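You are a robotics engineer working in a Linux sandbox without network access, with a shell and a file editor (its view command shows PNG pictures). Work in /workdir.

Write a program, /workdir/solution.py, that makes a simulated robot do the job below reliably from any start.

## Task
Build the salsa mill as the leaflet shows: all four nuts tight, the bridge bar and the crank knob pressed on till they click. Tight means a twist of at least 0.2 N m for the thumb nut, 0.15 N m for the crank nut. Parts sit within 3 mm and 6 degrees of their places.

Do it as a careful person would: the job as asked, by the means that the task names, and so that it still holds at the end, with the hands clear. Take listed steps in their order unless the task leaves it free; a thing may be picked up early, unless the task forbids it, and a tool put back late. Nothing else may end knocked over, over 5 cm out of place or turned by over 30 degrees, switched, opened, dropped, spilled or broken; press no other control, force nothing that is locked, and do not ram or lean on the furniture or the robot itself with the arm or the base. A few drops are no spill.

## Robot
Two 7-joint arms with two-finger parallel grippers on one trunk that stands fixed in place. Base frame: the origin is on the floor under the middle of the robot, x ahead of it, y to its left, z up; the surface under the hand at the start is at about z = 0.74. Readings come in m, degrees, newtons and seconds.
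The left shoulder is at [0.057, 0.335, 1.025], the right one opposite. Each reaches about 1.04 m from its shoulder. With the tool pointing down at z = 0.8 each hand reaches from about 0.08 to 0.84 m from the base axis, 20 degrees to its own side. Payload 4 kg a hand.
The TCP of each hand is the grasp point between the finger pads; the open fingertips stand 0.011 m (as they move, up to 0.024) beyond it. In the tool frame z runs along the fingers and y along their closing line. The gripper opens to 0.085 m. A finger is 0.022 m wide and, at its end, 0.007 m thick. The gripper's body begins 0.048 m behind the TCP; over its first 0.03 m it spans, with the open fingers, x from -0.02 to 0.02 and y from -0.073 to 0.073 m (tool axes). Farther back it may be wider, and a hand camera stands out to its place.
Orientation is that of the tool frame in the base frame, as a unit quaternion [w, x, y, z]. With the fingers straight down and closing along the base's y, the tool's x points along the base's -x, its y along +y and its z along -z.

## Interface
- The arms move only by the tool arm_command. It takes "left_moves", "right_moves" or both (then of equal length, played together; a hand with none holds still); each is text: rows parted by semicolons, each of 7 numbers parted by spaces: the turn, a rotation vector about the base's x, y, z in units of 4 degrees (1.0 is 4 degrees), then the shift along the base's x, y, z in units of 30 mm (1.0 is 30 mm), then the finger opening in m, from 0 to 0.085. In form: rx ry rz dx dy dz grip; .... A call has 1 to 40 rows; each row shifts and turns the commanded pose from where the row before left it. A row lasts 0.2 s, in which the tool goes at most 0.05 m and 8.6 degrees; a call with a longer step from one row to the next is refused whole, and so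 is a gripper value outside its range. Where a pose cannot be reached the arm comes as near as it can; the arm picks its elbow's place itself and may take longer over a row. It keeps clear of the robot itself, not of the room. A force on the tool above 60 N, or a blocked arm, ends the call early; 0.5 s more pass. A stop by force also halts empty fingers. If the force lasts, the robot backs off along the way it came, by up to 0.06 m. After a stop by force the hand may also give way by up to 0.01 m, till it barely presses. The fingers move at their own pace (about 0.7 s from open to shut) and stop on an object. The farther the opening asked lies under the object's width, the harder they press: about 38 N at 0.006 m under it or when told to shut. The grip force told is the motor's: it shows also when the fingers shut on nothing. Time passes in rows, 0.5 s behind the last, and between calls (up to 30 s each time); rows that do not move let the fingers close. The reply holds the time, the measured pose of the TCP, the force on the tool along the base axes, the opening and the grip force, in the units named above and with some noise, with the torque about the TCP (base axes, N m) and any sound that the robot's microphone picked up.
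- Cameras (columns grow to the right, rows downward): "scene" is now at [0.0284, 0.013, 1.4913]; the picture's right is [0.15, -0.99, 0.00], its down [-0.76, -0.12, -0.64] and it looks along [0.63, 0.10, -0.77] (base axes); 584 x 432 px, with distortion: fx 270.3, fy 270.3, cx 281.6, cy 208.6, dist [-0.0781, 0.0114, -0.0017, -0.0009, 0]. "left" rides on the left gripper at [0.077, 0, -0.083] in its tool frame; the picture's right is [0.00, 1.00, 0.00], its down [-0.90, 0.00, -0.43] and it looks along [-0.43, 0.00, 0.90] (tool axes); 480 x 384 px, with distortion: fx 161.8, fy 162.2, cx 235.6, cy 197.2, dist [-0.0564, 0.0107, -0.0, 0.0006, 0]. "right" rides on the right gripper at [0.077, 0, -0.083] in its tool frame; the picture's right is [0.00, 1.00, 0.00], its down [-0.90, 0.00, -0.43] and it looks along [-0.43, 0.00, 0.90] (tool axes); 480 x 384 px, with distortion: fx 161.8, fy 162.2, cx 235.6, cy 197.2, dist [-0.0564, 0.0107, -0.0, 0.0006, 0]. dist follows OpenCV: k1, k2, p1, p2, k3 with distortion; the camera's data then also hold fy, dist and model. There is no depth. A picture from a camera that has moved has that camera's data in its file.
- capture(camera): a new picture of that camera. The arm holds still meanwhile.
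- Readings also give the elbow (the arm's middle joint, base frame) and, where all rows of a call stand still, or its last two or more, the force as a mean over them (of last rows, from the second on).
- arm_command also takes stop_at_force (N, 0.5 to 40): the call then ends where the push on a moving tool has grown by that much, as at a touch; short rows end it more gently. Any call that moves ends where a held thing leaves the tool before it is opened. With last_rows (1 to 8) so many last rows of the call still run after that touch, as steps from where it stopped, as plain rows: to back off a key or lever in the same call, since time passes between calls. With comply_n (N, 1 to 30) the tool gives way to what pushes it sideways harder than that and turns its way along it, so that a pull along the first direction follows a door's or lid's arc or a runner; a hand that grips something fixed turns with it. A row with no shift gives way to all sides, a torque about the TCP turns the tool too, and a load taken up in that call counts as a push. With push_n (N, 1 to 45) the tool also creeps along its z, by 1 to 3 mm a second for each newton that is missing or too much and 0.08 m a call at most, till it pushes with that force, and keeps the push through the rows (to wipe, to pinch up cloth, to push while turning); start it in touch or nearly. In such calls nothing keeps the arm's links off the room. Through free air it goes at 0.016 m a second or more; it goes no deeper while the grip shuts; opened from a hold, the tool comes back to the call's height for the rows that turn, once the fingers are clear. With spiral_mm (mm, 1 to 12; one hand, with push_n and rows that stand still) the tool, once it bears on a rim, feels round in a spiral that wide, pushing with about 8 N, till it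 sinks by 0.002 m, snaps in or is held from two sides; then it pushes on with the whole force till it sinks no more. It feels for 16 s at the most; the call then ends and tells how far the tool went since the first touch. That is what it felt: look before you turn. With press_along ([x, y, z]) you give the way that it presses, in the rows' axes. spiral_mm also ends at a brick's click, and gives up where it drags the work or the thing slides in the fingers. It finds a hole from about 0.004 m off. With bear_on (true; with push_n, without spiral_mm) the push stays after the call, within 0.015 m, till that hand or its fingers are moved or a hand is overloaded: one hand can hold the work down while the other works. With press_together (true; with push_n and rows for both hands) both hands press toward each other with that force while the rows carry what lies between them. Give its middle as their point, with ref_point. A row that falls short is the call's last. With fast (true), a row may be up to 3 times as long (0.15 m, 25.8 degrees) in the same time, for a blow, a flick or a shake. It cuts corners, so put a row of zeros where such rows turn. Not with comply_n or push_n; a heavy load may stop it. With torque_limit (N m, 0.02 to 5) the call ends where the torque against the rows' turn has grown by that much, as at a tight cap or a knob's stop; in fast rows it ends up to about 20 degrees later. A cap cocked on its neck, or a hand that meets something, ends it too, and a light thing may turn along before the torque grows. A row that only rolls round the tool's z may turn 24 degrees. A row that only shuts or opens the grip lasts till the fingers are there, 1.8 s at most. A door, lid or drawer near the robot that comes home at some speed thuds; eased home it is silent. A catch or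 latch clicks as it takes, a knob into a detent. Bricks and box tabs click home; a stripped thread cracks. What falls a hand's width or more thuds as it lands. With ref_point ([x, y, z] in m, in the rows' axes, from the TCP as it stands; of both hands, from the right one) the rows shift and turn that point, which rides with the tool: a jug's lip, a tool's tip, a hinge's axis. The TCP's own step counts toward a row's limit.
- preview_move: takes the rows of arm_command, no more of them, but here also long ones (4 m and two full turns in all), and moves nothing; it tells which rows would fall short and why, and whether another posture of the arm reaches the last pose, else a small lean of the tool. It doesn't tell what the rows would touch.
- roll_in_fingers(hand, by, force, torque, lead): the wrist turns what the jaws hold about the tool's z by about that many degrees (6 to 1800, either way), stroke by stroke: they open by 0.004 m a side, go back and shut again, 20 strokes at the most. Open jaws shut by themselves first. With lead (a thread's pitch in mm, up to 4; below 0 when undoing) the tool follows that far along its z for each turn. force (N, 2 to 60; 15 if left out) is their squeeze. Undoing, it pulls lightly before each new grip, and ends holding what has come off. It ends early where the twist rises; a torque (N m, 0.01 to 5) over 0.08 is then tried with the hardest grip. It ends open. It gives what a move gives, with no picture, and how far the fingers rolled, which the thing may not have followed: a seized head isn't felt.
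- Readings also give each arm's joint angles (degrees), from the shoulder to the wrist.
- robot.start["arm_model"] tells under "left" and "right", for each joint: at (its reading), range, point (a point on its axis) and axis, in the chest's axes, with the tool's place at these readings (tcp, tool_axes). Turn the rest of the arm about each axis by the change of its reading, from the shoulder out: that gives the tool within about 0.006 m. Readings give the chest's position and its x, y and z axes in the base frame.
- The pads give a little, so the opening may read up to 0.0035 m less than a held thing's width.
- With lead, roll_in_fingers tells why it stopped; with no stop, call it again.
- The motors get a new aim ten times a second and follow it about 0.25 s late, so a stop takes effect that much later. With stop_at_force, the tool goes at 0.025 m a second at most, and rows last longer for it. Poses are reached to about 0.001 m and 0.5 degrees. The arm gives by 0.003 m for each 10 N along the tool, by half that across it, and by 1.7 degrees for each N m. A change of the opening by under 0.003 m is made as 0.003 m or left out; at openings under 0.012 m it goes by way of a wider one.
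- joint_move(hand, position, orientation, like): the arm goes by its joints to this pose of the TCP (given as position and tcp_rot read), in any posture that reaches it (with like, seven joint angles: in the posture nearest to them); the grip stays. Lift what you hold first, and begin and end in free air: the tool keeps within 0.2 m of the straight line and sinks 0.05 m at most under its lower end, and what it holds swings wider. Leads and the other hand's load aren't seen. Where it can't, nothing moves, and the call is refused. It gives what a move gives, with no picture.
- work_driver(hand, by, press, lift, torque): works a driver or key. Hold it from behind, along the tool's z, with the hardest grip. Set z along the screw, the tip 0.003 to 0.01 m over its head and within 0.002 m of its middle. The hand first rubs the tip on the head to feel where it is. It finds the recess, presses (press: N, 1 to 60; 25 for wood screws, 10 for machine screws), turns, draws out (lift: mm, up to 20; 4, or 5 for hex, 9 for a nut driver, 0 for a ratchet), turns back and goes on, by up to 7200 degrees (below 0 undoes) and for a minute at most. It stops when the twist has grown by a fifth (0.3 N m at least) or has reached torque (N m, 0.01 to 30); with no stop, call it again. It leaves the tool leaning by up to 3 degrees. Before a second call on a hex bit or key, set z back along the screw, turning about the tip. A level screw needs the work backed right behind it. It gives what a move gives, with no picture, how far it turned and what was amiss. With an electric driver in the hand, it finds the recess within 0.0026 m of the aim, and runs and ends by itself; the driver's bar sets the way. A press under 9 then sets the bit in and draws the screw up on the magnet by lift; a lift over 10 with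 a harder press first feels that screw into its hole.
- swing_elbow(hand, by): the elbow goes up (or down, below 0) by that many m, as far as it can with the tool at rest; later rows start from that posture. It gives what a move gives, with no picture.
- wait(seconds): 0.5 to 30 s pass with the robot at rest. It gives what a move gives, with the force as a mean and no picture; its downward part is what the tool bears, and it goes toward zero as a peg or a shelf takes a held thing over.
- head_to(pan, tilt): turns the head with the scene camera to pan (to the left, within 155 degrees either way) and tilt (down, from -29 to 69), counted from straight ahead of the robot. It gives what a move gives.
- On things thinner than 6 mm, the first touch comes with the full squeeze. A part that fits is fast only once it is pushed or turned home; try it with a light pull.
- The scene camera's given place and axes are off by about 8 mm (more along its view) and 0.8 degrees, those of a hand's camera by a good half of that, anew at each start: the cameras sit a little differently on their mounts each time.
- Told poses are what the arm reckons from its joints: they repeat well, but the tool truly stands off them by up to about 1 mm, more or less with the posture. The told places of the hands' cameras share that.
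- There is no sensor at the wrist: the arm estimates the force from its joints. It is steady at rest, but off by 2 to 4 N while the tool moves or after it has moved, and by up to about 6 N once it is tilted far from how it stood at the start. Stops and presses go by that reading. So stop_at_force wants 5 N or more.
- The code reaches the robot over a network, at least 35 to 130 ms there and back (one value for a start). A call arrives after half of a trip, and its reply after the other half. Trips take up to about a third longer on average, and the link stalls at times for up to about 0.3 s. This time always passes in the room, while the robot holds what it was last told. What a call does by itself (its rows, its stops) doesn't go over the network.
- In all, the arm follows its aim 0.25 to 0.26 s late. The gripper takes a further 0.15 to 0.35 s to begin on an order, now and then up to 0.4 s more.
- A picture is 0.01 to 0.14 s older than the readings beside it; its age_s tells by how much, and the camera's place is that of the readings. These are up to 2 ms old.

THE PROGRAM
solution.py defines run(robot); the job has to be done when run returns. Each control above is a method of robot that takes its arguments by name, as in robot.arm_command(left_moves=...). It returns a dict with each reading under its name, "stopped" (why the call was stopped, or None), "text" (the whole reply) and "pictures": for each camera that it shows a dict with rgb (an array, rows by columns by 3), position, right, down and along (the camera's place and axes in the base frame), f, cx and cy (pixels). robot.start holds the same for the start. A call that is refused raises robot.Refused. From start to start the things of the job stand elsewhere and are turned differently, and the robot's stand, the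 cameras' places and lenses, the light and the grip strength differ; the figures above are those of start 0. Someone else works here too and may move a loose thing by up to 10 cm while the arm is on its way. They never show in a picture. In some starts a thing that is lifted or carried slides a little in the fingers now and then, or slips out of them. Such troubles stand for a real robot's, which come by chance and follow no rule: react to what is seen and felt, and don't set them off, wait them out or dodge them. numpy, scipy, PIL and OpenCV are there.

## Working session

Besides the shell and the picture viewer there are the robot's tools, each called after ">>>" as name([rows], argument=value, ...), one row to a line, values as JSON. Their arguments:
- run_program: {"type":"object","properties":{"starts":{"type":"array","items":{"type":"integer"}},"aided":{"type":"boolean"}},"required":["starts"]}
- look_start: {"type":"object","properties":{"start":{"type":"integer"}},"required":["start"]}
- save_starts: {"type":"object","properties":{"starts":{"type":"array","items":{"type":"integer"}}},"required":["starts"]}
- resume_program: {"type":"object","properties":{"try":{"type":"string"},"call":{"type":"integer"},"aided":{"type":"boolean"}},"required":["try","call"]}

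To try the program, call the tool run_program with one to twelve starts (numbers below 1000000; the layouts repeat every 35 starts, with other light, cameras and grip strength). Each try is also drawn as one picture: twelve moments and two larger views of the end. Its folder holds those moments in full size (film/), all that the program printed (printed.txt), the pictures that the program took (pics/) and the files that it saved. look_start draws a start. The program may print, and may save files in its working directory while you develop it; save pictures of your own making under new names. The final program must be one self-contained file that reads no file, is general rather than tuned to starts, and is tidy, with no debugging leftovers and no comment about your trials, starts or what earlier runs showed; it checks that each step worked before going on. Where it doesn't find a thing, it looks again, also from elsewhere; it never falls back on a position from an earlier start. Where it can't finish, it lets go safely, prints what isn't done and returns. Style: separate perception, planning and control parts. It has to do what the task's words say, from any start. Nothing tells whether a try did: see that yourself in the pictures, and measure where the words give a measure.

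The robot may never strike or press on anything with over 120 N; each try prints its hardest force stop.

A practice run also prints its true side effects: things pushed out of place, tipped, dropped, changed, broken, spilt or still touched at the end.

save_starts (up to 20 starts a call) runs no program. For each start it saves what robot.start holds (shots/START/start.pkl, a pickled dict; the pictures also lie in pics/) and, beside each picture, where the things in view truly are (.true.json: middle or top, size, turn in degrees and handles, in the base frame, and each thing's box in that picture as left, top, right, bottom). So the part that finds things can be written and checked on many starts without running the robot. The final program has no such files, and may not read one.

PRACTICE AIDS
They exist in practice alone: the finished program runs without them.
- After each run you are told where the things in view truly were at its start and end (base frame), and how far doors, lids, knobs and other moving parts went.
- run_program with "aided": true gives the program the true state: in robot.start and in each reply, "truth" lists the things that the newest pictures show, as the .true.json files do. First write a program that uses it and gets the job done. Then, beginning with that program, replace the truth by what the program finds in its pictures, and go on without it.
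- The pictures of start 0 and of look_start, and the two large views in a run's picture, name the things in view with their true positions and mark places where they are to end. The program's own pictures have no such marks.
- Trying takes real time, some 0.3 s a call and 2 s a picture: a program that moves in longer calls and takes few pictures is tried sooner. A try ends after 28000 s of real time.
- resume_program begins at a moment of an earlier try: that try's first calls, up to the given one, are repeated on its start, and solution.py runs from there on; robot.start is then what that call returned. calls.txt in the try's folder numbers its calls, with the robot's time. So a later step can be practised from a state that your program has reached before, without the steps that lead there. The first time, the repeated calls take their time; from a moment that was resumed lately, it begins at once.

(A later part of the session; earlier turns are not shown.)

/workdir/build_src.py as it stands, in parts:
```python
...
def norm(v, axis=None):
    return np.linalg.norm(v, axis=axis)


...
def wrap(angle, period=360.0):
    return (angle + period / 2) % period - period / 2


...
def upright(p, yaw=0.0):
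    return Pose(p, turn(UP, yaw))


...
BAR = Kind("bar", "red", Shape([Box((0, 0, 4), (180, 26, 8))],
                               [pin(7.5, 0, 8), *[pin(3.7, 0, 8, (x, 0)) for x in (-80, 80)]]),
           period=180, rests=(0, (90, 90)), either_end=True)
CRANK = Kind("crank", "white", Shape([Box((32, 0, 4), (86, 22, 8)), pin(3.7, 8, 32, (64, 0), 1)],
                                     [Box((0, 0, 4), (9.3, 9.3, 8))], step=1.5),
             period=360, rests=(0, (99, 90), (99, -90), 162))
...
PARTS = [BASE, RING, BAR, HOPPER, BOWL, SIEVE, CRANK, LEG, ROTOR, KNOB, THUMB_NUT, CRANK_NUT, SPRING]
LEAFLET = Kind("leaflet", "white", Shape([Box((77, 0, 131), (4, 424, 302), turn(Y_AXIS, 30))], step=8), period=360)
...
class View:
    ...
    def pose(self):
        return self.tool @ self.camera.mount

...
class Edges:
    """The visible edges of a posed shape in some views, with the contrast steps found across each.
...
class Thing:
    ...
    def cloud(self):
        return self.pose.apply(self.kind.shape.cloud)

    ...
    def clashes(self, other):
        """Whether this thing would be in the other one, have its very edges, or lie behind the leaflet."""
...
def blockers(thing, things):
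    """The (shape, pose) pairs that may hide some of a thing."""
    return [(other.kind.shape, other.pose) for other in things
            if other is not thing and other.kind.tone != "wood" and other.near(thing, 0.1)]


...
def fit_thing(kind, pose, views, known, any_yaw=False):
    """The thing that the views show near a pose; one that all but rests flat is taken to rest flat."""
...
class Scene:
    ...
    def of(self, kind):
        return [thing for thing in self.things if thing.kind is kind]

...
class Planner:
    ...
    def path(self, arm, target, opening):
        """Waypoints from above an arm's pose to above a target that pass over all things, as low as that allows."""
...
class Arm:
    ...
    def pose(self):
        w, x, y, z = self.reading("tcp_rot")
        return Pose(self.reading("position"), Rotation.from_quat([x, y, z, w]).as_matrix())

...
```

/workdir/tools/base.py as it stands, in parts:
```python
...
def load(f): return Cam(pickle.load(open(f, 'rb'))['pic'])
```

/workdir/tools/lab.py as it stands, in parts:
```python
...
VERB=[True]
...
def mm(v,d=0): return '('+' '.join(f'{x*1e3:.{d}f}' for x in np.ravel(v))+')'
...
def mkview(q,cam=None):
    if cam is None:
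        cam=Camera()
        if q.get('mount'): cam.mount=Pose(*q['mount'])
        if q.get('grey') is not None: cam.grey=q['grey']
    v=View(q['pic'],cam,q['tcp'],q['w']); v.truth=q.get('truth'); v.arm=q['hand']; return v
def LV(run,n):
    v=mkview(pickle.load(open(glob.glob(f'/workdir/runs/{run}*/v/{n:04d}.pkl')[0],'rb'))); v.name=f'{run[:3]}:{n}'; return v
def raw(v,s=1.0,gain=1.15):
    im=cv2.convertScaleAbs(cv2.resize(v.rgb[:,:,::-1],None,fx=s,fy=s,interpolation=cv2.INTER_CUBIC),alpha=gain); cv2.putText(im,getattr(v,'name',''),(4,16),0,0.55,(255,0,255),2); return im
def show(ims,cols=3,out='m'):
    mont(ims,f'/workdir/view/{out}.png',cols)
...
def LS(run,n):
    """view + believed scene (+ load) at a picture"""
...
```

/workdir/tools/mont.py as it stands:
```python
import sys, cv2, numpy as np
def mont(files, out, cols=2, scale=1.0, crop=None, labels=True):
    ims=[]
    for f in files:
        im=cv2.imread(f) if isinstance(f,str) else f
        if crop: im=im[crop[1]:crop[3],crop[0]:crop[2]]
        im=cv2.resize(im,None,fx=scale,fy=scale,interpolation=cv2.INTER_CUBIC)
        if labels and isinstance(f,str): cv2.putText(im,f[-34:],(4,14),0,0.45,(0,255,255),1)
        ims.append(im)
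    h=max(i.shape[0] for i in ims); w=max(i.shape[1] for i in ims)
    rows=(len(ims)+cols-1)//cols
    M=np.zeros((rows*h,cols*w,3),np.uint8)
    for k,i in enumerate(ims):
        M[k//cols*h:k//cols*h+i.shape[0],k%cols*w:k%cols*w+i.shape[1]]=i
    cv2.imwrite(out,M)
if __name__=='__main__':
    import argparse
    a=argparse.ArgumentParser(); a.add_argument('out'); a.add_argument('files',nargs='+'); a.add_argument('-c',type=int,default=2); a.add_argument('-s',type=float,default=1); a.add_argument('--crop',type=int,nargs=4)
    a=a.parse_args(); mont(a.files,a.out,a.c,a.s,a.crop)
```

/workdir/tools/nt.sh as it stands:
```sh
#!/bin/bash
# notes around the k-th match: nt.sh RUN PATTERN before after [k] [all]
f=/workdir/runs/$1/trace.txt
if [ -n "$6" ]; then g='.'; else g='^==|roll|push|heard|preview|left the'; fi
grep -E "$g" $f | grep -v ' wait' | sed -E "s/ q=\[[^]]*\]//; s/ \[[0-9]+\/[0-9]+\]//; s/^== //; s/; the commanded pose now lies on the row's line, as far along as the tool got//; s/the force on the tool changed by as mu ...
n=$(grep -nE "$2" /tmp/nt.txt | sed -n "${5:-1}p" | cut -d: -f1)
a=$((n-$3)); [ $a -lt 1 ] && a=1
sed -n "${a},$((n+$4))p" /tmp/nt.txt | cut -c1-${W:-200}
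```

```bash
cd /workdir; export OMP_NUM_THREADS=1; cat > /tmp/cr.py <<'E'
import sys; sys.path.insert(0,'/workdir/tools')
from lab import *
VERB[0]=False
for s in (0,6,7,9,15,18,19):
    run=f'019_start{s}'
    print('---',s)
    for f in sorted(glob.glob(f'/workdir/runs/{run}/v/*.pkl'))[-45:]:
        n=int(f[-8:-4]); q=pickle.load(open(f,'rb'))
        if not any(a=='crank' and h is not None for a,p,R,h in q['things']): continue
        v,S,L=LS(run,n); c=S.of(CRANK)[0]
        t=[t for t in (v.truth or []) if t['name']=='crank arm']
        if not t or norm(v.tool.p-c.middle)>0.16: continue
        t=t[0]
        e=Edges(CRANK.shape,c.pose,[v],3,blockers(c,S.things))
        print(n,v.arm[0],'load',L and L.thing.kind.name,'bel yaw-true %.1f tilt %.1f'%(wrap(c.pose.yaw-t['yaw']),c.pose.tilt),'true',t['yaw'],t['centre'],t.get('foot_top_z'),'edges',e.count)
E
python3 /tmp/cr.py 2>&1 | head -120; python3 - <<'E'
import pickle
q=pickle.load(open('/workdir/runs/019_start6/v/0786.pkl','rb'))
for t in q['truth']:
    if 'crank' in t['name']: print(t)
E
```

```text
--- 0
772 r load crank nut bel yaw-true 0.6 tilt 0.0 true 115.0 [0.528, 0.115, 0.935] [0.916, 0.954] edges 252
775 r load crank nut bel yaw-true 0.7 tilt 4.2 true 115.0 [0.528, 0.115, 0.935] [0.916, 0.954] edges 155
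784 l load None bel yaw-true 0.5 tilt 4.4 true 115.0 [0.528, 0.116, 0.935] [0.916, 0.954] edges 239
787 l load None bel yaw-true 0.5 tilt 4.4 true 115.0 [0.528, 0.116, 0.935] [0.916, 0.954] edges 239
792 r load None bel yaw-true 0.2 tilt 3.4 true 115.0 [0.528, 0.116, 0.935] [0.916, 0.954] edges 233
815 r load None bel yaw-true -0.5 tilt 3.1 true 116.0 [0.527, 0.114, 0.937] [0.92, 0.953] edges 227
818 r load None bel yaw-true -0.5 tilt 3.1 true 116.0 [0.527, 0.114, 0.937] [0.92, 0.953] edges 225
900 r load knob bel yaw-true -0.7 tilt 1.0 true 116.0 [0.527, 0.115, 0.937] [0.92, 0.953] edges 73
909 l load None bel yaw-true 0.5 tilt 1.3 true 115.0 [0.526, 0.115, 0.936] [0.919, 0.954] edges 134
912 l load None bel yaw-true 0.5 tilt 1.3 true 115.0 [0.526, 0.115, 0.936] [0.919, 0.954] edges 178
930 l load None bel yaw-true 2.1 tilt 1.7 true 113.0 [0.526, 0.115, 0.936] [0.918, 0.954] edges 163
933 l load None bel yaw-true 2.1 tilt 1.7 true 113.0 [0.526, 0.115, 0.936] [0.918, 0.954] edges 134
--- 6
744 r load crank nut bel yaw-true 0.0 tilt 0.0 true -109.0 [0.519, 0.092, 0.935] [0.916, 0.954] edges 78
753 l load None bel yaw-true 0.0 tilt 1.7 true -109.0 [0.519, 0.093, 0.935] [0.916, 0.954] edges 236
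756 l load None bel yaw-true 0.0 tilt 1.7 true -109.0 [0.519, 0.093, 0.935] [0.916, 0.954] edges 254
760 l load None bel yaw-true 0.2 tilt 3.2 true -109.0 [0.519, 0.093, 0.935] [0.916, 0.954] edges 232
783 l load None bel yaw-true 0.7 tilt 2.9 true -109.0 [0.522, 0.093, 0.937] [0.92, 0.953] edges 234
786 l load None bel yaw-true 0.7 tilt 2.9 true -109.0 [0.522, 0.093, 0.937] [0.92, 0.953] edges 208
817 r load knob bel yaw-true -2.3 tilt 5.6 true -109.0 [0.52, 0.093, 0.937] [0.92, 0.953] edges 44
825 r load knob bel yaw-true -10.6 tilt 5.6 true -102.0 [0.524, 0.09, 0.936] [0.919, 0.953] edges 36
834 l load None bel yaw-true -25.4 tilt 5.2 true -91.0 [0.53, 0.09, 0.936] [0.92, 0.953] edges 179
837 l load None bel yaw-true -25.4 tilt 5.2 true -91.0 [0.53, 0.09, 0.936] [0.92, 0.953] edges 89
841 l load None bel yaw-true -25.3 tilt 5.2 true -91.0 [0.53, 0.09, 0.936] [0.92, 0.953] edges 228
844 l load None bel yaw-true -25.3 tilt 5.2 true -91.0 [0.53, 0.09, 0.936] [0.92, 0.953] edges 237
847 l load None bel yaw-true -25.3 tilt 5.2 true -91.0 [0.53, 0.09, 0.936] [0.92, 0.953] edges 228
850 l load None bel yaw-true -25.3 tilt 5.2 true -91.0 [0.53, 0.09, 0.936] [0.92, 0.953] edges 237
853 l load None bel yaw-true -25.3 tilt 5.2 true -91.0 [0.53, 0.09, 0.936] [0.92, 0.953] edges 228
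856 l load None bel yaw-true -25.3 tilt 5.2 true -91.0 [0.53, 0.09, 0.936] [0.92, 0.953] edges 237
859 l load None bel yaw-true -25.3 tilt 5.2 true -91.0 [0.53, 0.09, 0.936] [0.92, 0.953] edges 228
862 l load None bel yaw-true -25.3 tilt 5.2 true -91.0 [0.53, 0.09, 0.936] [0.92, 0.953] edges 237
865 l load None bel yaw-true -25.3 tilt 5.2 true -91.0 [0.53, 0.09, 0.936] [0.92, 0.953] edges 229
868 l load None bel yaw-true -25.3 tilt 5.2 true -91.0 [0.53, 0.09, 0.936] [0.92, 0.953] edges 237
871 l load None bel yaw-true -25.3 tilt 5.2 true -91.0 [0.53, 0.09, 0.936] [0.92, 0.953] edges 228
874 l load None bel yaw-true -25.3 tilt 5.2 true -91.0 [0.53, 0.09, 0.936] [0.92, 0.953] edges 237
877 l load None bel yaw-true -25.3 tilt 5.2 true -91.0 [0.53, 0.09, 0.936] [0.92, 0.953] edges 228
880 l load None bel yaw-true -25.3 tilt 5.2 true -91.0 [0.53, 0.09, 0.936] [0.92, 0.953] edges 237
883 l load None bel yaw-true -25.3 tilt 5.2 true -91.0 [0.53, 0.09, 0.936] [0.92, 0.953] edges 228
886 l load None bel yaw-true -25.3 tilt 5.2 true -91.0 [0.53, 0.09, 0.936] [0.92, 0.953] edges 237
889 l load None bel yaw-true -25.3 tilt 5.2 true -91.0 [0.53, 0.09, 0.936] [0.92, 0.953] edges 228
892 l load None bel yaw-true -25.3 tilt 5.2 true -91.0 [0.53, 0.09, 0.936] [0.92, 0.953] edges 237
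895 l load None bel yaw-true -25.3 tilt 5.2 true -91.0 [0.53, 0.09, 0.936] [0.92, 0.953] edges 228
898 l load None bel yaw-true -25.3 tilt 5.2 true -91.0 [0.53, 0.09, 0.936] [0.92, 0.953] edges 237
--- 7
750 r load crank nut bel yaw-true 0.3 tilt 0.0 true -109.0 [0.564, 0.016, 0.935] [0.916, 0.954] edges 291
759 l load None bel yaw-true -1.6 tilt 2.8 true -108.0 [0.564, 0.015, 0.935] [0.916, 0.954] edges 237
762 l load None bel yaw-true -1.6 tilt 2.8 true -108.0 [0.564, 0.015, 0.935] [0.916, 0.954] edges 253
766 l load None bel yaw-true 0.2 tilt 3.4 true -108.0 [0.564, 0.015, 0.935] [0.916, 0.954] edges 232
789 l load None bel yaw-true -1.3 tilt 3.3 true -106.0 [0.566, 0.016, 0.937] [0.92, 0.953] edges 234
792 l load None bel yaw-true -1.3 tilt 3.3 true -106.0 [0.566, 0.016, 0.937] [0.92, 0.953] edges 253
823 r load knob bel yaw-true -0.4 tilt 1.3 true -106.0 [0.565, 0.016, 0.936] [0.92, 0.953] edges 85
832 r load None bel yaw-true 1.8 tilt 1.8 true -107.0 [0.566, 0.016, 0.936] [0.92, 0.953] edges 163
835 r load None bel yaw-true 1.8 tilt 1.8 true -107.0 [0.566, 0.016, 0.936] [0.92, 0.953] edges 162
856 l load None bel yaw-true -0.1 tilt 1.1 true -107.0 [0.566, 0.016, 0.936] [0.92, 0.953] edges 166
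859 l load None bel yaw-true -0.1 tilt 1.1 true -107.0 [0.566, 0.016, 0.936] [0.92, 0.953] edges 103
--- 9
677 l load crank nut bel yaw-true 0.1 tilt 0.0 true -97.0 [0.54, 0.053, 0.935] [0.916, 0.954] edges 289
685 l load None bel yaw-true 0.9 tilt 2.4 true -97.0 [0.54, 0.053, 0.935] [0.916, 0.954] edges 202
688 l load None bel yaw-true 0.9 tilt 2.4 true -97.0 [0.54, 0.053, 0.935] [0.916, 0.954] edges 189
692 l load None bel yaw-true 0.1 tilt 3.1 true -97.0 [0.54, 0.053, 0.935] [0.916, 0.954] edges 234
715 l load None bel yaw-true -1.2 tilt 3.7 true -96.0 [0.542, 0.055, 0.936] [0.92, 0.953] edges 207
718 l load None bel yaw-true -1.2 tilt 3.7 true -96.0 [0.542, 0.055, 0.936] [0.92, 0.953] edges 253
740 r load knob bel yaw-true -0.2 tilt 1.6 true -96.0 [0.542, 0.055, 0.936] [0.92, 0.953] edges 59
749 l load None bel yaw-true 0.6 tilt 1.5 true -96.0 [0.542, 0.055, 0.936] [0.92, 0.953] edges 167
752 l load None bel yaw-true 0.6 tilt 1.5 true -96.0 [0.542, 0.055, 0.936] [0.92, 0.953] edges 144
768 l load None bel yaw-true 0.5 tilt 5.3 true -96.0 [0.543, 0.055, 0.936] [0.918, 0.954] edges 154
771 l load None bel yaw-true 0.5 tilt 5.3 true -96.0 [0.543, 0.055, 0.936] [0.918, 0.954] edges 182
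--- 15
676 r load crank nut bel yaw-true -0.1 tilt 0.0 true -99.0 [0.57, -0.088, 0.935] [0.916, 0.954] edges 145
684 r load None bel yaw-true 1.8 tilt 2.8 true -99.0 [0.57, -0.088, 0.935] [0.916, 0.954] edges 254
687 r load None bel yaw-true 1.8 tilt 2.8 true -99.0 [0.57, -0.088, 0.935] [0.916, 0.954] edges 228
692 l load None bel yaw-true -0.4 tilt 2.8 true -99.0 [0.57, -0.088, 0.935] [0.916, 0.954] edges 233
715 l load None bel yaw-true -0.5 tilt 3.7 true -99.0 [0.57, -0.086, 0.937] [0.92, 0.953] edges 230
718 l load None bel yaw-true -0.5 tilt 3.7 true -99.0 [0.57, -0.086, 0.937] [0.92, 0.953] edges 252
774 r load knob bel yaw-true -0.2 tilt 0.7 true -99.0 [0.57, -0.086, 0.937] [0.92, 0.953] edges 49
782 r load None bel yaw-true 0.6 tilt 0.7 true -97.0 [0.571, -0.087, 0.936] [0.92, 0.953] edges 140
785 r load None bel yaw-true 0.6 tilt 0.7 true -97.0 [0.571, -0.087, 0.936] [0.92, 0.953] edges 162
801 r load None bel yaw-true -0.4 tilt 2.7 true -97.0 [0.571, -0.086, 0.936] [0.919, 0.953] edges 162
804 r load None bel yaw-true -0.4 tilt 2.7 true -97.0 [0.571, -0.086, 0.936] [0.919, 0.953] edges 154
--- 18
759 r load crank nut bel yaw-true 0.7 tilt 0.0 true -57.0 [0.585, -0.009, 0.935] [0.916, 0.954] edges 295
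768 l load None bel yaw-true 0.8 tilt 2.2 true -57.0 [0.585, -0.008, 0.935] [0.916, 0.954] edges 202
771 l load None bel yaw-true 0.8 tilt 2.2 true -57.0 [0.585, -0.008, 0.935] [0.916, 0.954] edges 232
775 l load None bel yaw-true 0.5 tilt 2.2 true -57.0 [0.585, -0.008, 0.935] [0.916, 0.954] edges 200
798 l load None bel yaw-true -1.6 tilt 5.6 true -56.0 [0.584, -0.007, 0.937] [0.92, 0.953] edges 136
801 l load None bel yaw-true -1.6 tilt 5.6 true -56.0 [0.584, -0.007, 0.937] [0.92, 0.953] edges 240
832 r load knob bel yaw-true -2.1 tilt 5.8 true -57.0 [0.583, -0.007, 0.937] [0.92, 0.953] edges 252
840 r load knob bel yaw-true -3.9 tilt 5.8 true -56.0 [0.585, -0.006, 0.936] [0.919, 0.953] edges 259
843 r load knob bel yaw-true -3.9 tilt 5.8 true -56.0 [0.585, -0.006, 0.936] [0.919, 0.953] edges 47
846 r load knob bel yaw-true -3.9 tilt 5.8 true -56.0 [0.585, -0.006, 0.936] [0.919, 0.953] edges 162
849 r load knob bel yaw-true -3.9 tilt 5.8 true -56.0 [0.585, -0.006, 0.936] [0.919, 0.953] edges 74
852 r load knob bel yaw-true -4.1 tilt 5.8 true -56.0 [0.585, -0.006, 0.936] [0.919, 0.953] edges 249
860 r load knob bel yaw-true -4.8 tilt 5.8 true -56.0 [0.584, -0.007, 0.936] [0.92, 0.953] edges 252
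894 r load knob bel yaw-true -5.2 tilt 5.8 true -55.0 [0.584, -0.006, 0.936] [0.919, 0.953] edges 229
902 r load None bel yaw-true 0.3 tilt 4.7 true -56.0 [0.585, -0.006, 0.936] [0.918, 0.954] edges 161
905 r load None bel yaw-true 0.3 tilt 4.7 true -56.0 [0.585, -0.006, 0.936] [0.918, 0.954] edges 167
928 r load None bel yaw-true -2.6 tilt 0.6 true -54.0 [0.584, -0.005, 0.936] [0.919, 0.953] edges 162
931 r load None bel yaw-true -2.6 tilt 0.6 true -54.0 [0.584, -0.005, 0.936] [0.919, 0.953] edges 138
--- 19
682 r load crank nut bel yaw-true 0.5 tilt 0.0 true -103.0 [0.552, 0.046, 0.935] [0.916, 0.954] edges 290
691 l load None bel yaw-true -0.4 tilt 3.4 true -102.0 [0.552, 0.046, 0.935] [0.916, 0.954] edges 235
694 l load None bel yaw-true -0.4 tilt 3.4 true -102.0 [0.552, 0.046, 0.935] [0.916, 0.954] edges 250
698 l load None bel yaw-true -0.8 tilt 4.1 true -102.0 [0.552, 0.046, 0.935] [0.916, 0.954] edges 232
717 l load None bel yaw-true -7.3 tilt 3.4 true -95.0 [0.558, 0.047, 0.936] [0.918, 0.954] edges 233
721 l load None bel yaw-true -7.3 tilt 3.4 true -95.0 [0.558, 0.047, 0.936] [0.918, 0.954] edges 226
725 l load None bel yaw-true -6.3 tilt 3.4 true -96.0 [0.558, 0.047, 0.936] [0.918, 0.954] edges 228
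729 l load None bel yaw-true -6.3 tilt 3.4 true -96.0 [0.558, 0.046, 0.936] [0.918, 0.954] edges 224
733 l load None bel yaw-true -6.3 tilt 3.4 true -96.0 [0.558, 0.047, 0.936] [0.918, 0.954] edges 227
737 l load None bel yaw-true -6.3 tilt 3.4 true -96.0 [0.558, 0.047, 0.936] [0.918, 0.954] edges 228
741 l load None bel yaw-true -6.3 tilt 3.4 true -96.0 [0.558, 0.047, 0.936] [0.918, 0.954] edges 236
745 l load None bel yaw-true -6.3 tilt 3.4 true -96.0 [0.558, 0.047, 0.936] [0.918, 0.954] edges 239
749 l load None bel yaw-true -6.3 tilt 3.4 true -96.0 [0.558, 0.047, 0.936] [0.918, 0.954] edges 238
753 l load None bel yaw-true -6.3 tilt 3.4 true -96.0 [0.558, 0.047, 0.936] [0.918, 0.954] edges 198
757 l load None bel yaw-true -6.3 tilt 3.4 true -96.0 [0.558, 0.047, 0.936] [0.918, 0.954] edges 198
761 l load None bel yaw-true -6.3 tilt 3.4 true -96.0 [0.558, 0.047, 0.936] [0.918, 0.954] edges 199
769 l load None bel yaw-true -3.3 tilt 3.4 true -99.0 [0.555, 0.049, 0.937] [0.921, 0.953] edges 194
772 l load None bel yaw-true -3.3 tilt 3.4 true -99.0 [0.555, 0.049, 0.937] [0.921, 0.953] edges 245
794 r load knob bel yaw-true -0.9 tilt 3.4 true -99.0 [0.555, 0.049, 0.937] [0.921, 0.953] edges 30
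805 l load None bel yaw-true -4.2 tilt 3.5 true -97.0 [0.557, 0.046, 0.936] [0.918, 0.954] edges 174
{'name': 'crank arm', 'centre': [0.522, 0.093, 0.937], 'size': [0.086, 0.022, 0.032], 'yaw': -109.0, 'tilt': 0, 'foot_top_z': [0.92, 0.953]}
{'name': 'crank nut', 'centre': [0.532, 0.123, 0.939], 'size': [0.028, 0.028, 0.016], 'yaw': -38.0, 'tilt': 0, 'foot_top_z': [0.931, 0.947]}
```

```bash
cd /workdir; export OMP_NUM_THREADS=1; cat > /tmp/cr2.py <<'E'
import pickle,glob
for s in (0,6,7,9,15,18,19):
    run=f'019_start{s}'; out=[];last=None
    for f in sorted(glob.glob(f'/workdir/runs/{run}/v/*.pkl'))[-50:]:
        n=int(f[-8:-4]); q=pickle.load(open(f,'rb'))
        if not any(a=='crank' and h is not None for a,p,R,h in q['things']): continue
        T={t['name']:t for t in q['truth'] or []}
        if not all(k in T for k in('crank arm','carrier ring','paddle rotor')): continue
        r=T['carrier ring']['yaw']; w=lambda a,p=360:(a+p/2)%p-p/2
        cn=T.get('crank nut',{})
        b=T.get('mill base')
        off=lambda k:(round((T[k]['centre'][0]-b['centre'][0])*1e3),round((T[k]['centre'][1]-b['centre'][1])*1e3)) if b and k in T else None
        o=f"c{w(T['crank arm']['yaw']-r):.0f} r{w(T['paddle rotor']['yaw']-r,180):.0f} h{w(T['hopper']['yaw']-r,180):.0f} nz{cn.get('centre',[0]*3)[2]*1e3:.0f}"
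        if o!=last: out.append(f'{n}:'+o); last=o
    print(s,' | '.join(out)); print('    ',{k[:5]:off(k) for k in('hopper','sieve disc','paddle rotor','bridge bar','crank nut','catch bowl','coil spring')})
E
python3 /tmp/cr2.py; W=170 tools/nt.sh 019_start19 'crank yaw' 1 14 1 1
```

```text
0 755:c0 r1 h1 nz760 | 769:c0 r1 h1 nz800 | 772:c0 r1 h1 nz976 | 775:c0 r1 h1 nz974 | 784:c0 r0 h1 nz945 | 815:c1 r-6 h0 nz939 | 909:c0 r-7 h0 nz939 | 930:c-2 r-8 h0 nz939
     {'hoppe': (1, -3), 'sieve': (2, -3), 'paddl': (1, -3), 'bridg': (1, -3), 'crank': (-1, -2), 'catch': (0, 0), 'coil ': (1, -2)}
6 727:c0 r0 h0 nz760 | 741:c0 r0 h0 nz800 | 744:c0 r0 h0 nz975 | 753:c0 r0 h0 nz945 | 783:c0 r-4 h0 nz939 | 825:c7 r3 h1 nz939 | 834:c18 r13 h1 nz939
     {'hoppe': (0, -3), 'sieve': (0, -1), 'paddl': (0, -2), 'bridg': (0, -3), 'crank': (0, -2), 'catch': (0, 0), 'coil ': (0, -2)}
7 733:c-1 r2 h1 nz760 | 747:c-1 r2 h1 nz800 | 750:c-1 r2 h1 nz972 | 759:c0 r0 h1 nz945 | 789:c2 r0 h0 nz939 | 832:c1 r-1 h0 nz939
     {'hoppe': (2, -1), 'sieve': (1, 1), 'paddl': (2, 0), 'bridg': (2, -1), 'crank': (2, 0), 'catch': (1, 0), 'coil ': (1, 0)}
9 657:c-2 r-2 h0 nz760 | 674:c-2 r-2 h0 nz800 | 677:c-2 r-2 h0 nz973 | 685:c-2 r-3 h0 nz945 | 715:c-1 r-7 h-1 nz939 | 749:c-1 r-8 h-1 nz939
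     {'hoppe': (0, -2), 'sieve': (-1, 0), 'paddl': (0, -1), 'bridg': (0, -2), 'crank': (1, -3), 'catch': (1, -1), 'coil ': (0, -2)}
15 659:c1 r1 h0 nz760 | 673:c1 r1 h0 nz800 | 676:c1 r1 h0 nz974 | 684:c1 r1 h0 nz945 | 715:c1 r-4 h0 nz939 | 732:c1 r-5 h0 nz939 | 782:c3 r-3 h0 nz939
     {'hoppe': (1, -2), 'sieve': (1, -1), 'paddl': (1, -1), 'bridg': (1, -2), 'crank': (1, -2), 'catch': (0, 0), 'coil ': (0, -1)}
18 742:c0 r0 h-1 nz748 | 756:c0 r0 h-1 nz788 | 759:c0 r0 h-1 nz974 | 768:c0 r1 h-1 nz945 | 798:c1 r-6 h0 nz939 | 815:c0 r-6 h0 nz939 | 840:c1 r-6 h0 nz939 | 860:c1 r-5 h0 nz939 | 868:c2 r-5 h0 nz939 | 902:c1 r-6 h0 nz939 | 928:c3 r-4 h0 nz939
     {'hoppe': (1, 3), 'sieve': (-1, 3), 'paddl': (0, 3), 'bridg': (1, 3), 'crank': (1, 3), 'catch': (1, -1), 'coil ': (1, 3)}
19 665:c-4 r-3 h-1 nz748 | 679:c-4 r-3 h-1 nz787 | 682:c-4 r-3 h-1 nz973 | 691:c-3 r-2 h-1 nz945 | 717:c4 r1 h0 nz939 | 721:c4 r0 h0 nz939 | 725:c3 r-3 h0 nz939 | 729:c3 r-5 h0 nz939 | 753:c3 r-4 h0 nz939 | 769:c0 r-7 h0 nz939 | 805:c2 r-6 h-1 nz939 | 830:c3 r-4 h-1 nz939 | 846:c1 r-7 h-1 nz939
     {'hoppe': (1, -1), 'sieve': (0, 1), 'paddl': (1, 0), 'bridg': (1, -1), 'crank': (1, -1), 'catch': (1, -1), 'coil ': (2, 0)}
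#833 part crank 0.54 (1.2 0.2 0.0) 0.8 0.9
#833 crank yaw 4.4
#834 l arm_24 p=(450.7 560.1 1050.1) F=[1.8, -0.9, -0.3] Tz=-0.01 w=85.1 
#836 r arm_23 p=(549.0 18.7 1010.8) F=[-1.0, 1.6, 0.1] Tz=-0.11 w=70.0 
#837 r arm_6 stop=12 p=(549.2 18.4 991.4) F=[-1.4, 1.3, 1.0] Tz=0.05 w=70.0 
#838 r arm_4 stop=12 p=(550.7 17.8 978.3) F=[0.3, 0.5, 1.3] Tz=0.04 w=70.0 
#839 r arm_3 stop=12 p=(549.0 18.6 971.2) F=[-1.4, 0.2, 0.9] Tz=-0.26 w=70.0 
#840 r arm_1 p=(549.0 18.6 971.2) F=[-1.3, 0.2, 0.9] Tz=-0.26 w=29.5 
#841 r arm_1 p=(549.0 18.6 971.1) F=[-1.5, 0.3, 0.8] Tz=-0.25 w=50.4 
#842 r arm_9 stop=20 p=(549.0 18.4 1011.1) F=[0.3, 1.8, -0.5] Tz=-0.13 w=50.4 
#843 r arm_23 p=(448.3 -559.3 1048.7) F=[-0.4, 2.2, 2.3] Tz=-0.05 w=50.4 
#844 l arm_21 p=(555.8 50.1 1016.1) F=[0.1, -0.4, -1.4] Tz=0.12 w=85.1 
#846 pic l
#847 l arm_24 p=(552.9 50.4 1016.4) F=[1.8, 2.1, -0.7] Tz=0.01 w=85.1 
#849 pic l
#849 mill 0.61 (0.2 -0.5 0.5) -0.1 (558.6 78.6 739.8)
```

```bash
cd /workdir; export OMP_NUM_THREADS=1; cat > /tmp/cr3.py <<'E'
import pickle,glob,numpy as np,sys
for run in sys.argv[1:]:
    out=[];last=None
    for f in sorted(glob.glob(f'/workdir/runs/{run}/v/*.pkl')):
        n=int(f[-8:-4]); q=pickle.load(open(f,'rb'))
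        built=[a for a,p,R,h in q['things'] if h is not None]
        if 'ring' not in built: continue
        T={t['name']:t for t in q['truth'] or []}
        if 'mill base' not in T or 'carrier ring' not in T: continue
        b=np.array(T['mill base']['centre'][:2])
        def off(k,nm):
            if nm not in built or k not in T: return ''
            c=np.array(T[k]['centre'][:2])
            if nm=='ring':
                a=np.radians(T[k]['yaw']); c=c-0.0108*np.array([-np.sin(a),np.cos(a)])
            d=(c-b)*1e3
            return f' {nm[:2]}{d[0]:.0f},{d[1]:.0f}'.replace('-0','0')
        o=off('carrier ring','ring')+off('hopper','hopper')+off('paddle rotor','rotor')
        key=len(built)
        if key!=last: out.append(f'{n}[{built[-1][:5] if 0 else key}]'+o); last=key
    out.append('end'+o)
    print(run[4:],' |'.join(out))
E
python3 /tmp/cr3.py 019_start{0,6,18,9}; python3 - <<'E'
import pickle
q=pickle.load(open('/workdir/runs/019_start18/v/0931.pkl','rb'))
for t in q['truth']:
    if 'board' not in t['name']: print(t['name'],t['centre'],t['size'],t['yaw'],t['tilt'])
E
```

```text
start0 339[5] ri0,-1 |371[6] ri0,-1 |425[7] ri0,-1 |480[8] ri0,-1 |539[9] ri0,-1 ho0,-1 |576[10] ri0,-1 ho0,-1 |640[11] ri0,-1 ho0,-1 ro-1,-1 |674[12] ri0,-1 ho0,-1 ro1,0 |721[13] ri0,-1 ho2,-3 ro2,-2 |755[14] ri0,-1 ho2,-3 ro2,-2 |792[15] ri0,-1 ho2,-3 ro2,-2 |930[16] ri0,-1 ho1,-3 ro1,-3 |end ri0,-1 ho1,-3 ro1,-3
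start6 333[5] ri2,-1 |365[6] ri2,-1 |419[7] ri1,0 |473[8] ri1,0 |532[9] ri1,0 ho1,1 |571[10] ri1,0 ho1,1 |608[11] ri1,0 ho1,1 ro2,3 |642[12] ri1,0 ho1,1 ro2,2 |690[13] ri1,0 ho2,2 ro2,2 |727[14] ri1,0 ho0,-1 ro0,0 |760[15] ri1,0 ho0,-1 ro0,0 |end ri1,0 ho0,-3 ro0,-2
start18 298[5] ri1,1 |330[6] ri1,1 |385[7] ri1,1 |440[8] ri1,1 |545[9] ri2,1 ho1,1 |582[10] ri2,1 ho1,1 |619[11] ri2,1 ho1,1 ro2,0 |656[12] ri2,1 ho1,1 ro1,-1 |710[13] ri2,1 ho1,1 ro1,0 |742[14] ri2,1 ho1,1 ro1,0 |775[15] ri2,1 ho1,1 ro2,1 |928[16] ri2,1 ho1,3 ro0,3 |end ri2,1 ho1,3 ro0,3
start9 236[5] ri0,0 |268[6] ri1,0 |322[7] ri1,0 |376[8] ri1,0 |434[9] ri1,0 ho0,0 |470[10] ri1,0 ho0,0 |507[11] ri1,0 ho0,0 ro-1,0 |543[12] ri1,0 ho0,0 ro0,-2 |621[13] ri1,0 ho0,-2 ro0,-3 |657[14] ri1,0 ho0,-2 ro0,-3 |692[15] ri1,0 ho0,-2 ro-1,-3 |768[16] ri0,0 ho0,-2 ro0,-1 |end ri0,0 ho0,-2 ro0,-1
mill base [0.565, 0.018, 0.814] [0.2, 0.2, 0.148] -177.0 0
catch bowl [0.566, 0.017, 0.789] [0.1, 0.1, 0.058] 165.0 0
mill leg [0.632, 0.061, 0.81] [0.022, 0.022, 0.1] -103.0 0
mill leg [0.57, -0.061, 0.81] [0.022, 0.022, 0.1] -116.0 0
mill leg [0.495, 0.055, 0.81] [0.022, 0.022, 0.1] -117.0 0
carrier ring [0.576, 0.025, 0.868] [0.165, 0.163, 0.016] -57.0 0
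hopper [0.566, 0.021, 0.885] [0.18, 0.134, 0.074] -57.0 0
sieve disc [0.564, 0.021, 0.865] [0.099, 0.099, 0.026] -73.0 0
paddle rotor [0.565, 0.021, 0.898] [0.09, 0.026, 0.086] -61.0 1
coil spring [0.566, 0.021, 0.896] [0.02, 0.02, 0.022] -74.0 1
crank arm [0.584, -0.005, 0.936] [0.086, 0.022, 0.032] -54.0 1
thumb nut [0.632, 0.062, 0.876] [0.026, 0.026, 0.016] 99.0 0
thumb nut [0.569, -0.061, 0.876] [0.026, 0.026, 0.016] 44.0 0
thumb nut [0.494, 0.055, 0.876] [0.026, 0.026, 0.016] -167.0 0
bridge bar [0.566, 0.021, 0.912] [0.18, 0.026, 0.008] -57.0 0
crank nut [0.566, 0.021, 0.939] [0.028, 0.028, 0.016] -131.0 1
```

```bash
cd /workdir; export OMP_NUM_THREADS=1; cat > /tmp/s12.py <<'E'
import sys; sys.path.insert(0,'/workdir/tools')
from lab import *
v,S,L=LS('019_start12',66)
lf=S.of(LEAFLET)[0]; print('leaflet',lf.pose.p,lf.pose.yaw,S.low,S.high)
q=pickle.load(open('/workdir/runs/019_start12/v/0056.pkl','rb'))
for n in (32,35,38,41,44,47,50,53,56,4,7,10):
    for t in pickle.load(open(f'/workdir/runs/019_start12/v/{n:04d}.pkl','rb'))['truth']:
        if t['name'] in('bridge bar',) or 'leaf' in t['name'] or 'card' in t['name']: print(n,t)
    if n>38: break
cams={}
for h,n in (('left',73),('right',111)): cams[h]=LV('019_start12',n).camera; print(h,LV('019_start12',n).arm)
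V=[]
for n in (4,7,10,13,16,19,22,25,28,32,35,38,41,44,47,50,53,56):
    q=pickle.load(open(f'/workdir/runs/019_start12/v/{n:04d}.pkl','rb')); V.append(mkview(q,cams[q['hand']]))
b=fit_thing(BAR,upright((0.529,-0.111,0.763),[t for t in q['truth'] if t['name']=='bridge bar'][0]['yaw']),V,[])
print(b.score,b.pose.p,b.cloud[:,2].min(),[ (o.kind.name,b.clashes(o)) for o in S.things if b.clashes(o)])
E
python3 /tmp/s12.py
```

```text
leaflet [ 0.1707 -0.1319  0.745 ] 4.378481544105822 [ 0.438 -0.532  0.74 ] [1.    0.732 0.868]
32 {'name': 'bridge bar', 'centre': [0.529, -0.112, 0.768], 'size': [0.18, 0.026, 0.008], 'yaw': -98.0, 'tilt': 0, 'foot_top_z': [0.764, 0.772]}
35 {'name': 'bridge bar', 'centre': [0.529, -0.112, 0.768], 'size': [0.18, 0.026, 0.008], 'yaw': -98.0, 'tilt': 0, 'foot_top_z': [0.764, 0.772]}
38 {'name': 'bridge bar', 'centre': [0.529, -0.112, 0.768], 'size': [0.18, 0.026, 0.008], 'yaw': -98.0, 'tilt': 0, 'foot_top_z': [0.764, 0.772]}
41 {'name': 'bridge bar', 'centre': [0.529, -0.112, 0.768], 'size': [0.18, 0.026, 0.008], 'yaw': -98.0, 'tilt': 0, 'foot_top_z': [0.764, 0.772]}
left left
right right
0.7863727254752123 [ 0.529  -0.1114  0.7628] 0.762826422849543 [('leaflet', np.True_)]
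```

```bash
cd /workdir; export OMP_NUM_THREADS=1; cat > /tmp/s12b.py <<'E'
import sys; sys.path.insert(0,'/workdir/tools')
from lab import *
import glob
for d in sorted(glob.glob('/workdir/runs/019_start*'))+sorted(glob.glob('/workdir/runs/017_start*')):
    run=d.split('/')[-1]; fs=sorted(glob.glob(d+'/v/*.pkl'))
    if len(fs)<22: continue
    v,S,L=LS(run+'/',int(fs[20][-8:-4])) if 0 else LS(run,int(fs[20][-8:-4])) if not run.endswith('t1') else (None,None,None)
    if S is None or not S.things: continue
    lf=S.of(LEAFLET)
    print(run,[(mm(l.pose.p),round(l.pose.yaw)) for l in lf],mm(S.low[:2]),mm(S.high[:2]),'max part x',max(round(t.cloud[:,0].max(),2) for t in S.things if t.kind in PARTS))
show([raw(LV('019_start12',n)) for n in (10,22,38,50)],2)
E
rm -f view/m.png; python3 /tmp/s12b.py; cat tools/det.py | head -40
```

```text
019_start0 [('(895 -73 742)', -3)] (388 -482) (1000 782) max part x 0.79
019_start12 [('(171 -132 745)', 4)] (438 -532) (1000 732) max part x 0.83
019_start15 [('(814 -294 741)', 10)] (338 -680) (1000 584) max part x 0.78
019_start18 [('(880 -283 741)', 4)] (388 -632) (1000 632) max part x 0.79
019_start19 [('(766 -205 741)', 2)] (338 -532) (1000 732) max part x 0.76
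019_start6 [('(838 -76 741)', -16)] (336 -482) (1000 784) max part x 0.79
019_start7 [('(861 -112 741)', -1)] (386 -532) (1000 732) max part x 0.74
019_start9 [('(795 -180 742)', -1)] (288 -532) (1000 732) max part x 0.7
017_start0 [('(897 -39 742)', -3)] (388 -482) (1000 782) max part x 0.79
017_start11 [('(801 -81 740)', -7)] (288 -532) (1000 732) max part x 0.7
017_start2 [('(842 -164 741)', -16)] (338 -532) (1000 732) max part x 0.74
017_start3 [('(832 -214 741)', -7)] (338 -632) (1000 632) max part x 0.78
017_start4 [('(765 -63 742)', 9)] (286 -482) (1000 782) max part x 0.72
017_start5 [('(845 -138 742)', 15)] (338 -482) (1000 782) max part x 0.77
017_start6 [('(838 -73 741)', -16)] (336 -482) (1000 784) max part x 0.79
017_start7 [('(861 -113 741)', -1)] (386 -532) (1000 732) max part x 0.74
017_start9 [('(799 -175 740)', 1)] (288 -532) (1000 734) max part x 0.7
import sys; sys.path.insert(0,'/workdir/tools')
from lab import *
import time
VERB[0]=False
def tc(t): return tpose(t).apply(KINDS[t['kind']].shape.middle) if t['tilt']<2 else np.array(t['centre'])
for s in map(int,sys.argv[1:]):
    V,T=data(s); t0=time.time(); S=Scene(); S.take_stock(V); out=f'{s} {time.time()-t0:.0f}s n={len(S.things)}'; dz=[]
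    for x in S.things:
        tr=[t for t in T if t['kind']==x.kind.name]
        if not tr: continue
        t=min(tr,key=lambda t:norm(tc(t)-x.middle)); e=norm(tc(t)-x.middle); ey=wrap(x.pose.yaw-t['yaw'],x.kind.period) if x.kind.period else 0
        if t['tilt']<1: dz.append(x.pose.p[2]-t['foot_top_z'][0])
        if e>.005 or abs(x.pose.tilt-t['tilt'])>8 or abs(ey)>3 or x.score<.48: out+=f' | {x.kind.name} {x.score:.2f} e{e*1e3:.0f} t{x.pose.tilt:.0f}/{t["tilt"]} y{ey:.0f}'
    print(out,'dz',mm(np.percentile(dz,[10,50,90]),1),flush=True)
    pickle.dump((S.low,S.high,[(x.kind.name,x.pose.p,x.pose.R) for x in S.things]),open(f'/tmp/scene{s}.pkl','wb'))
```

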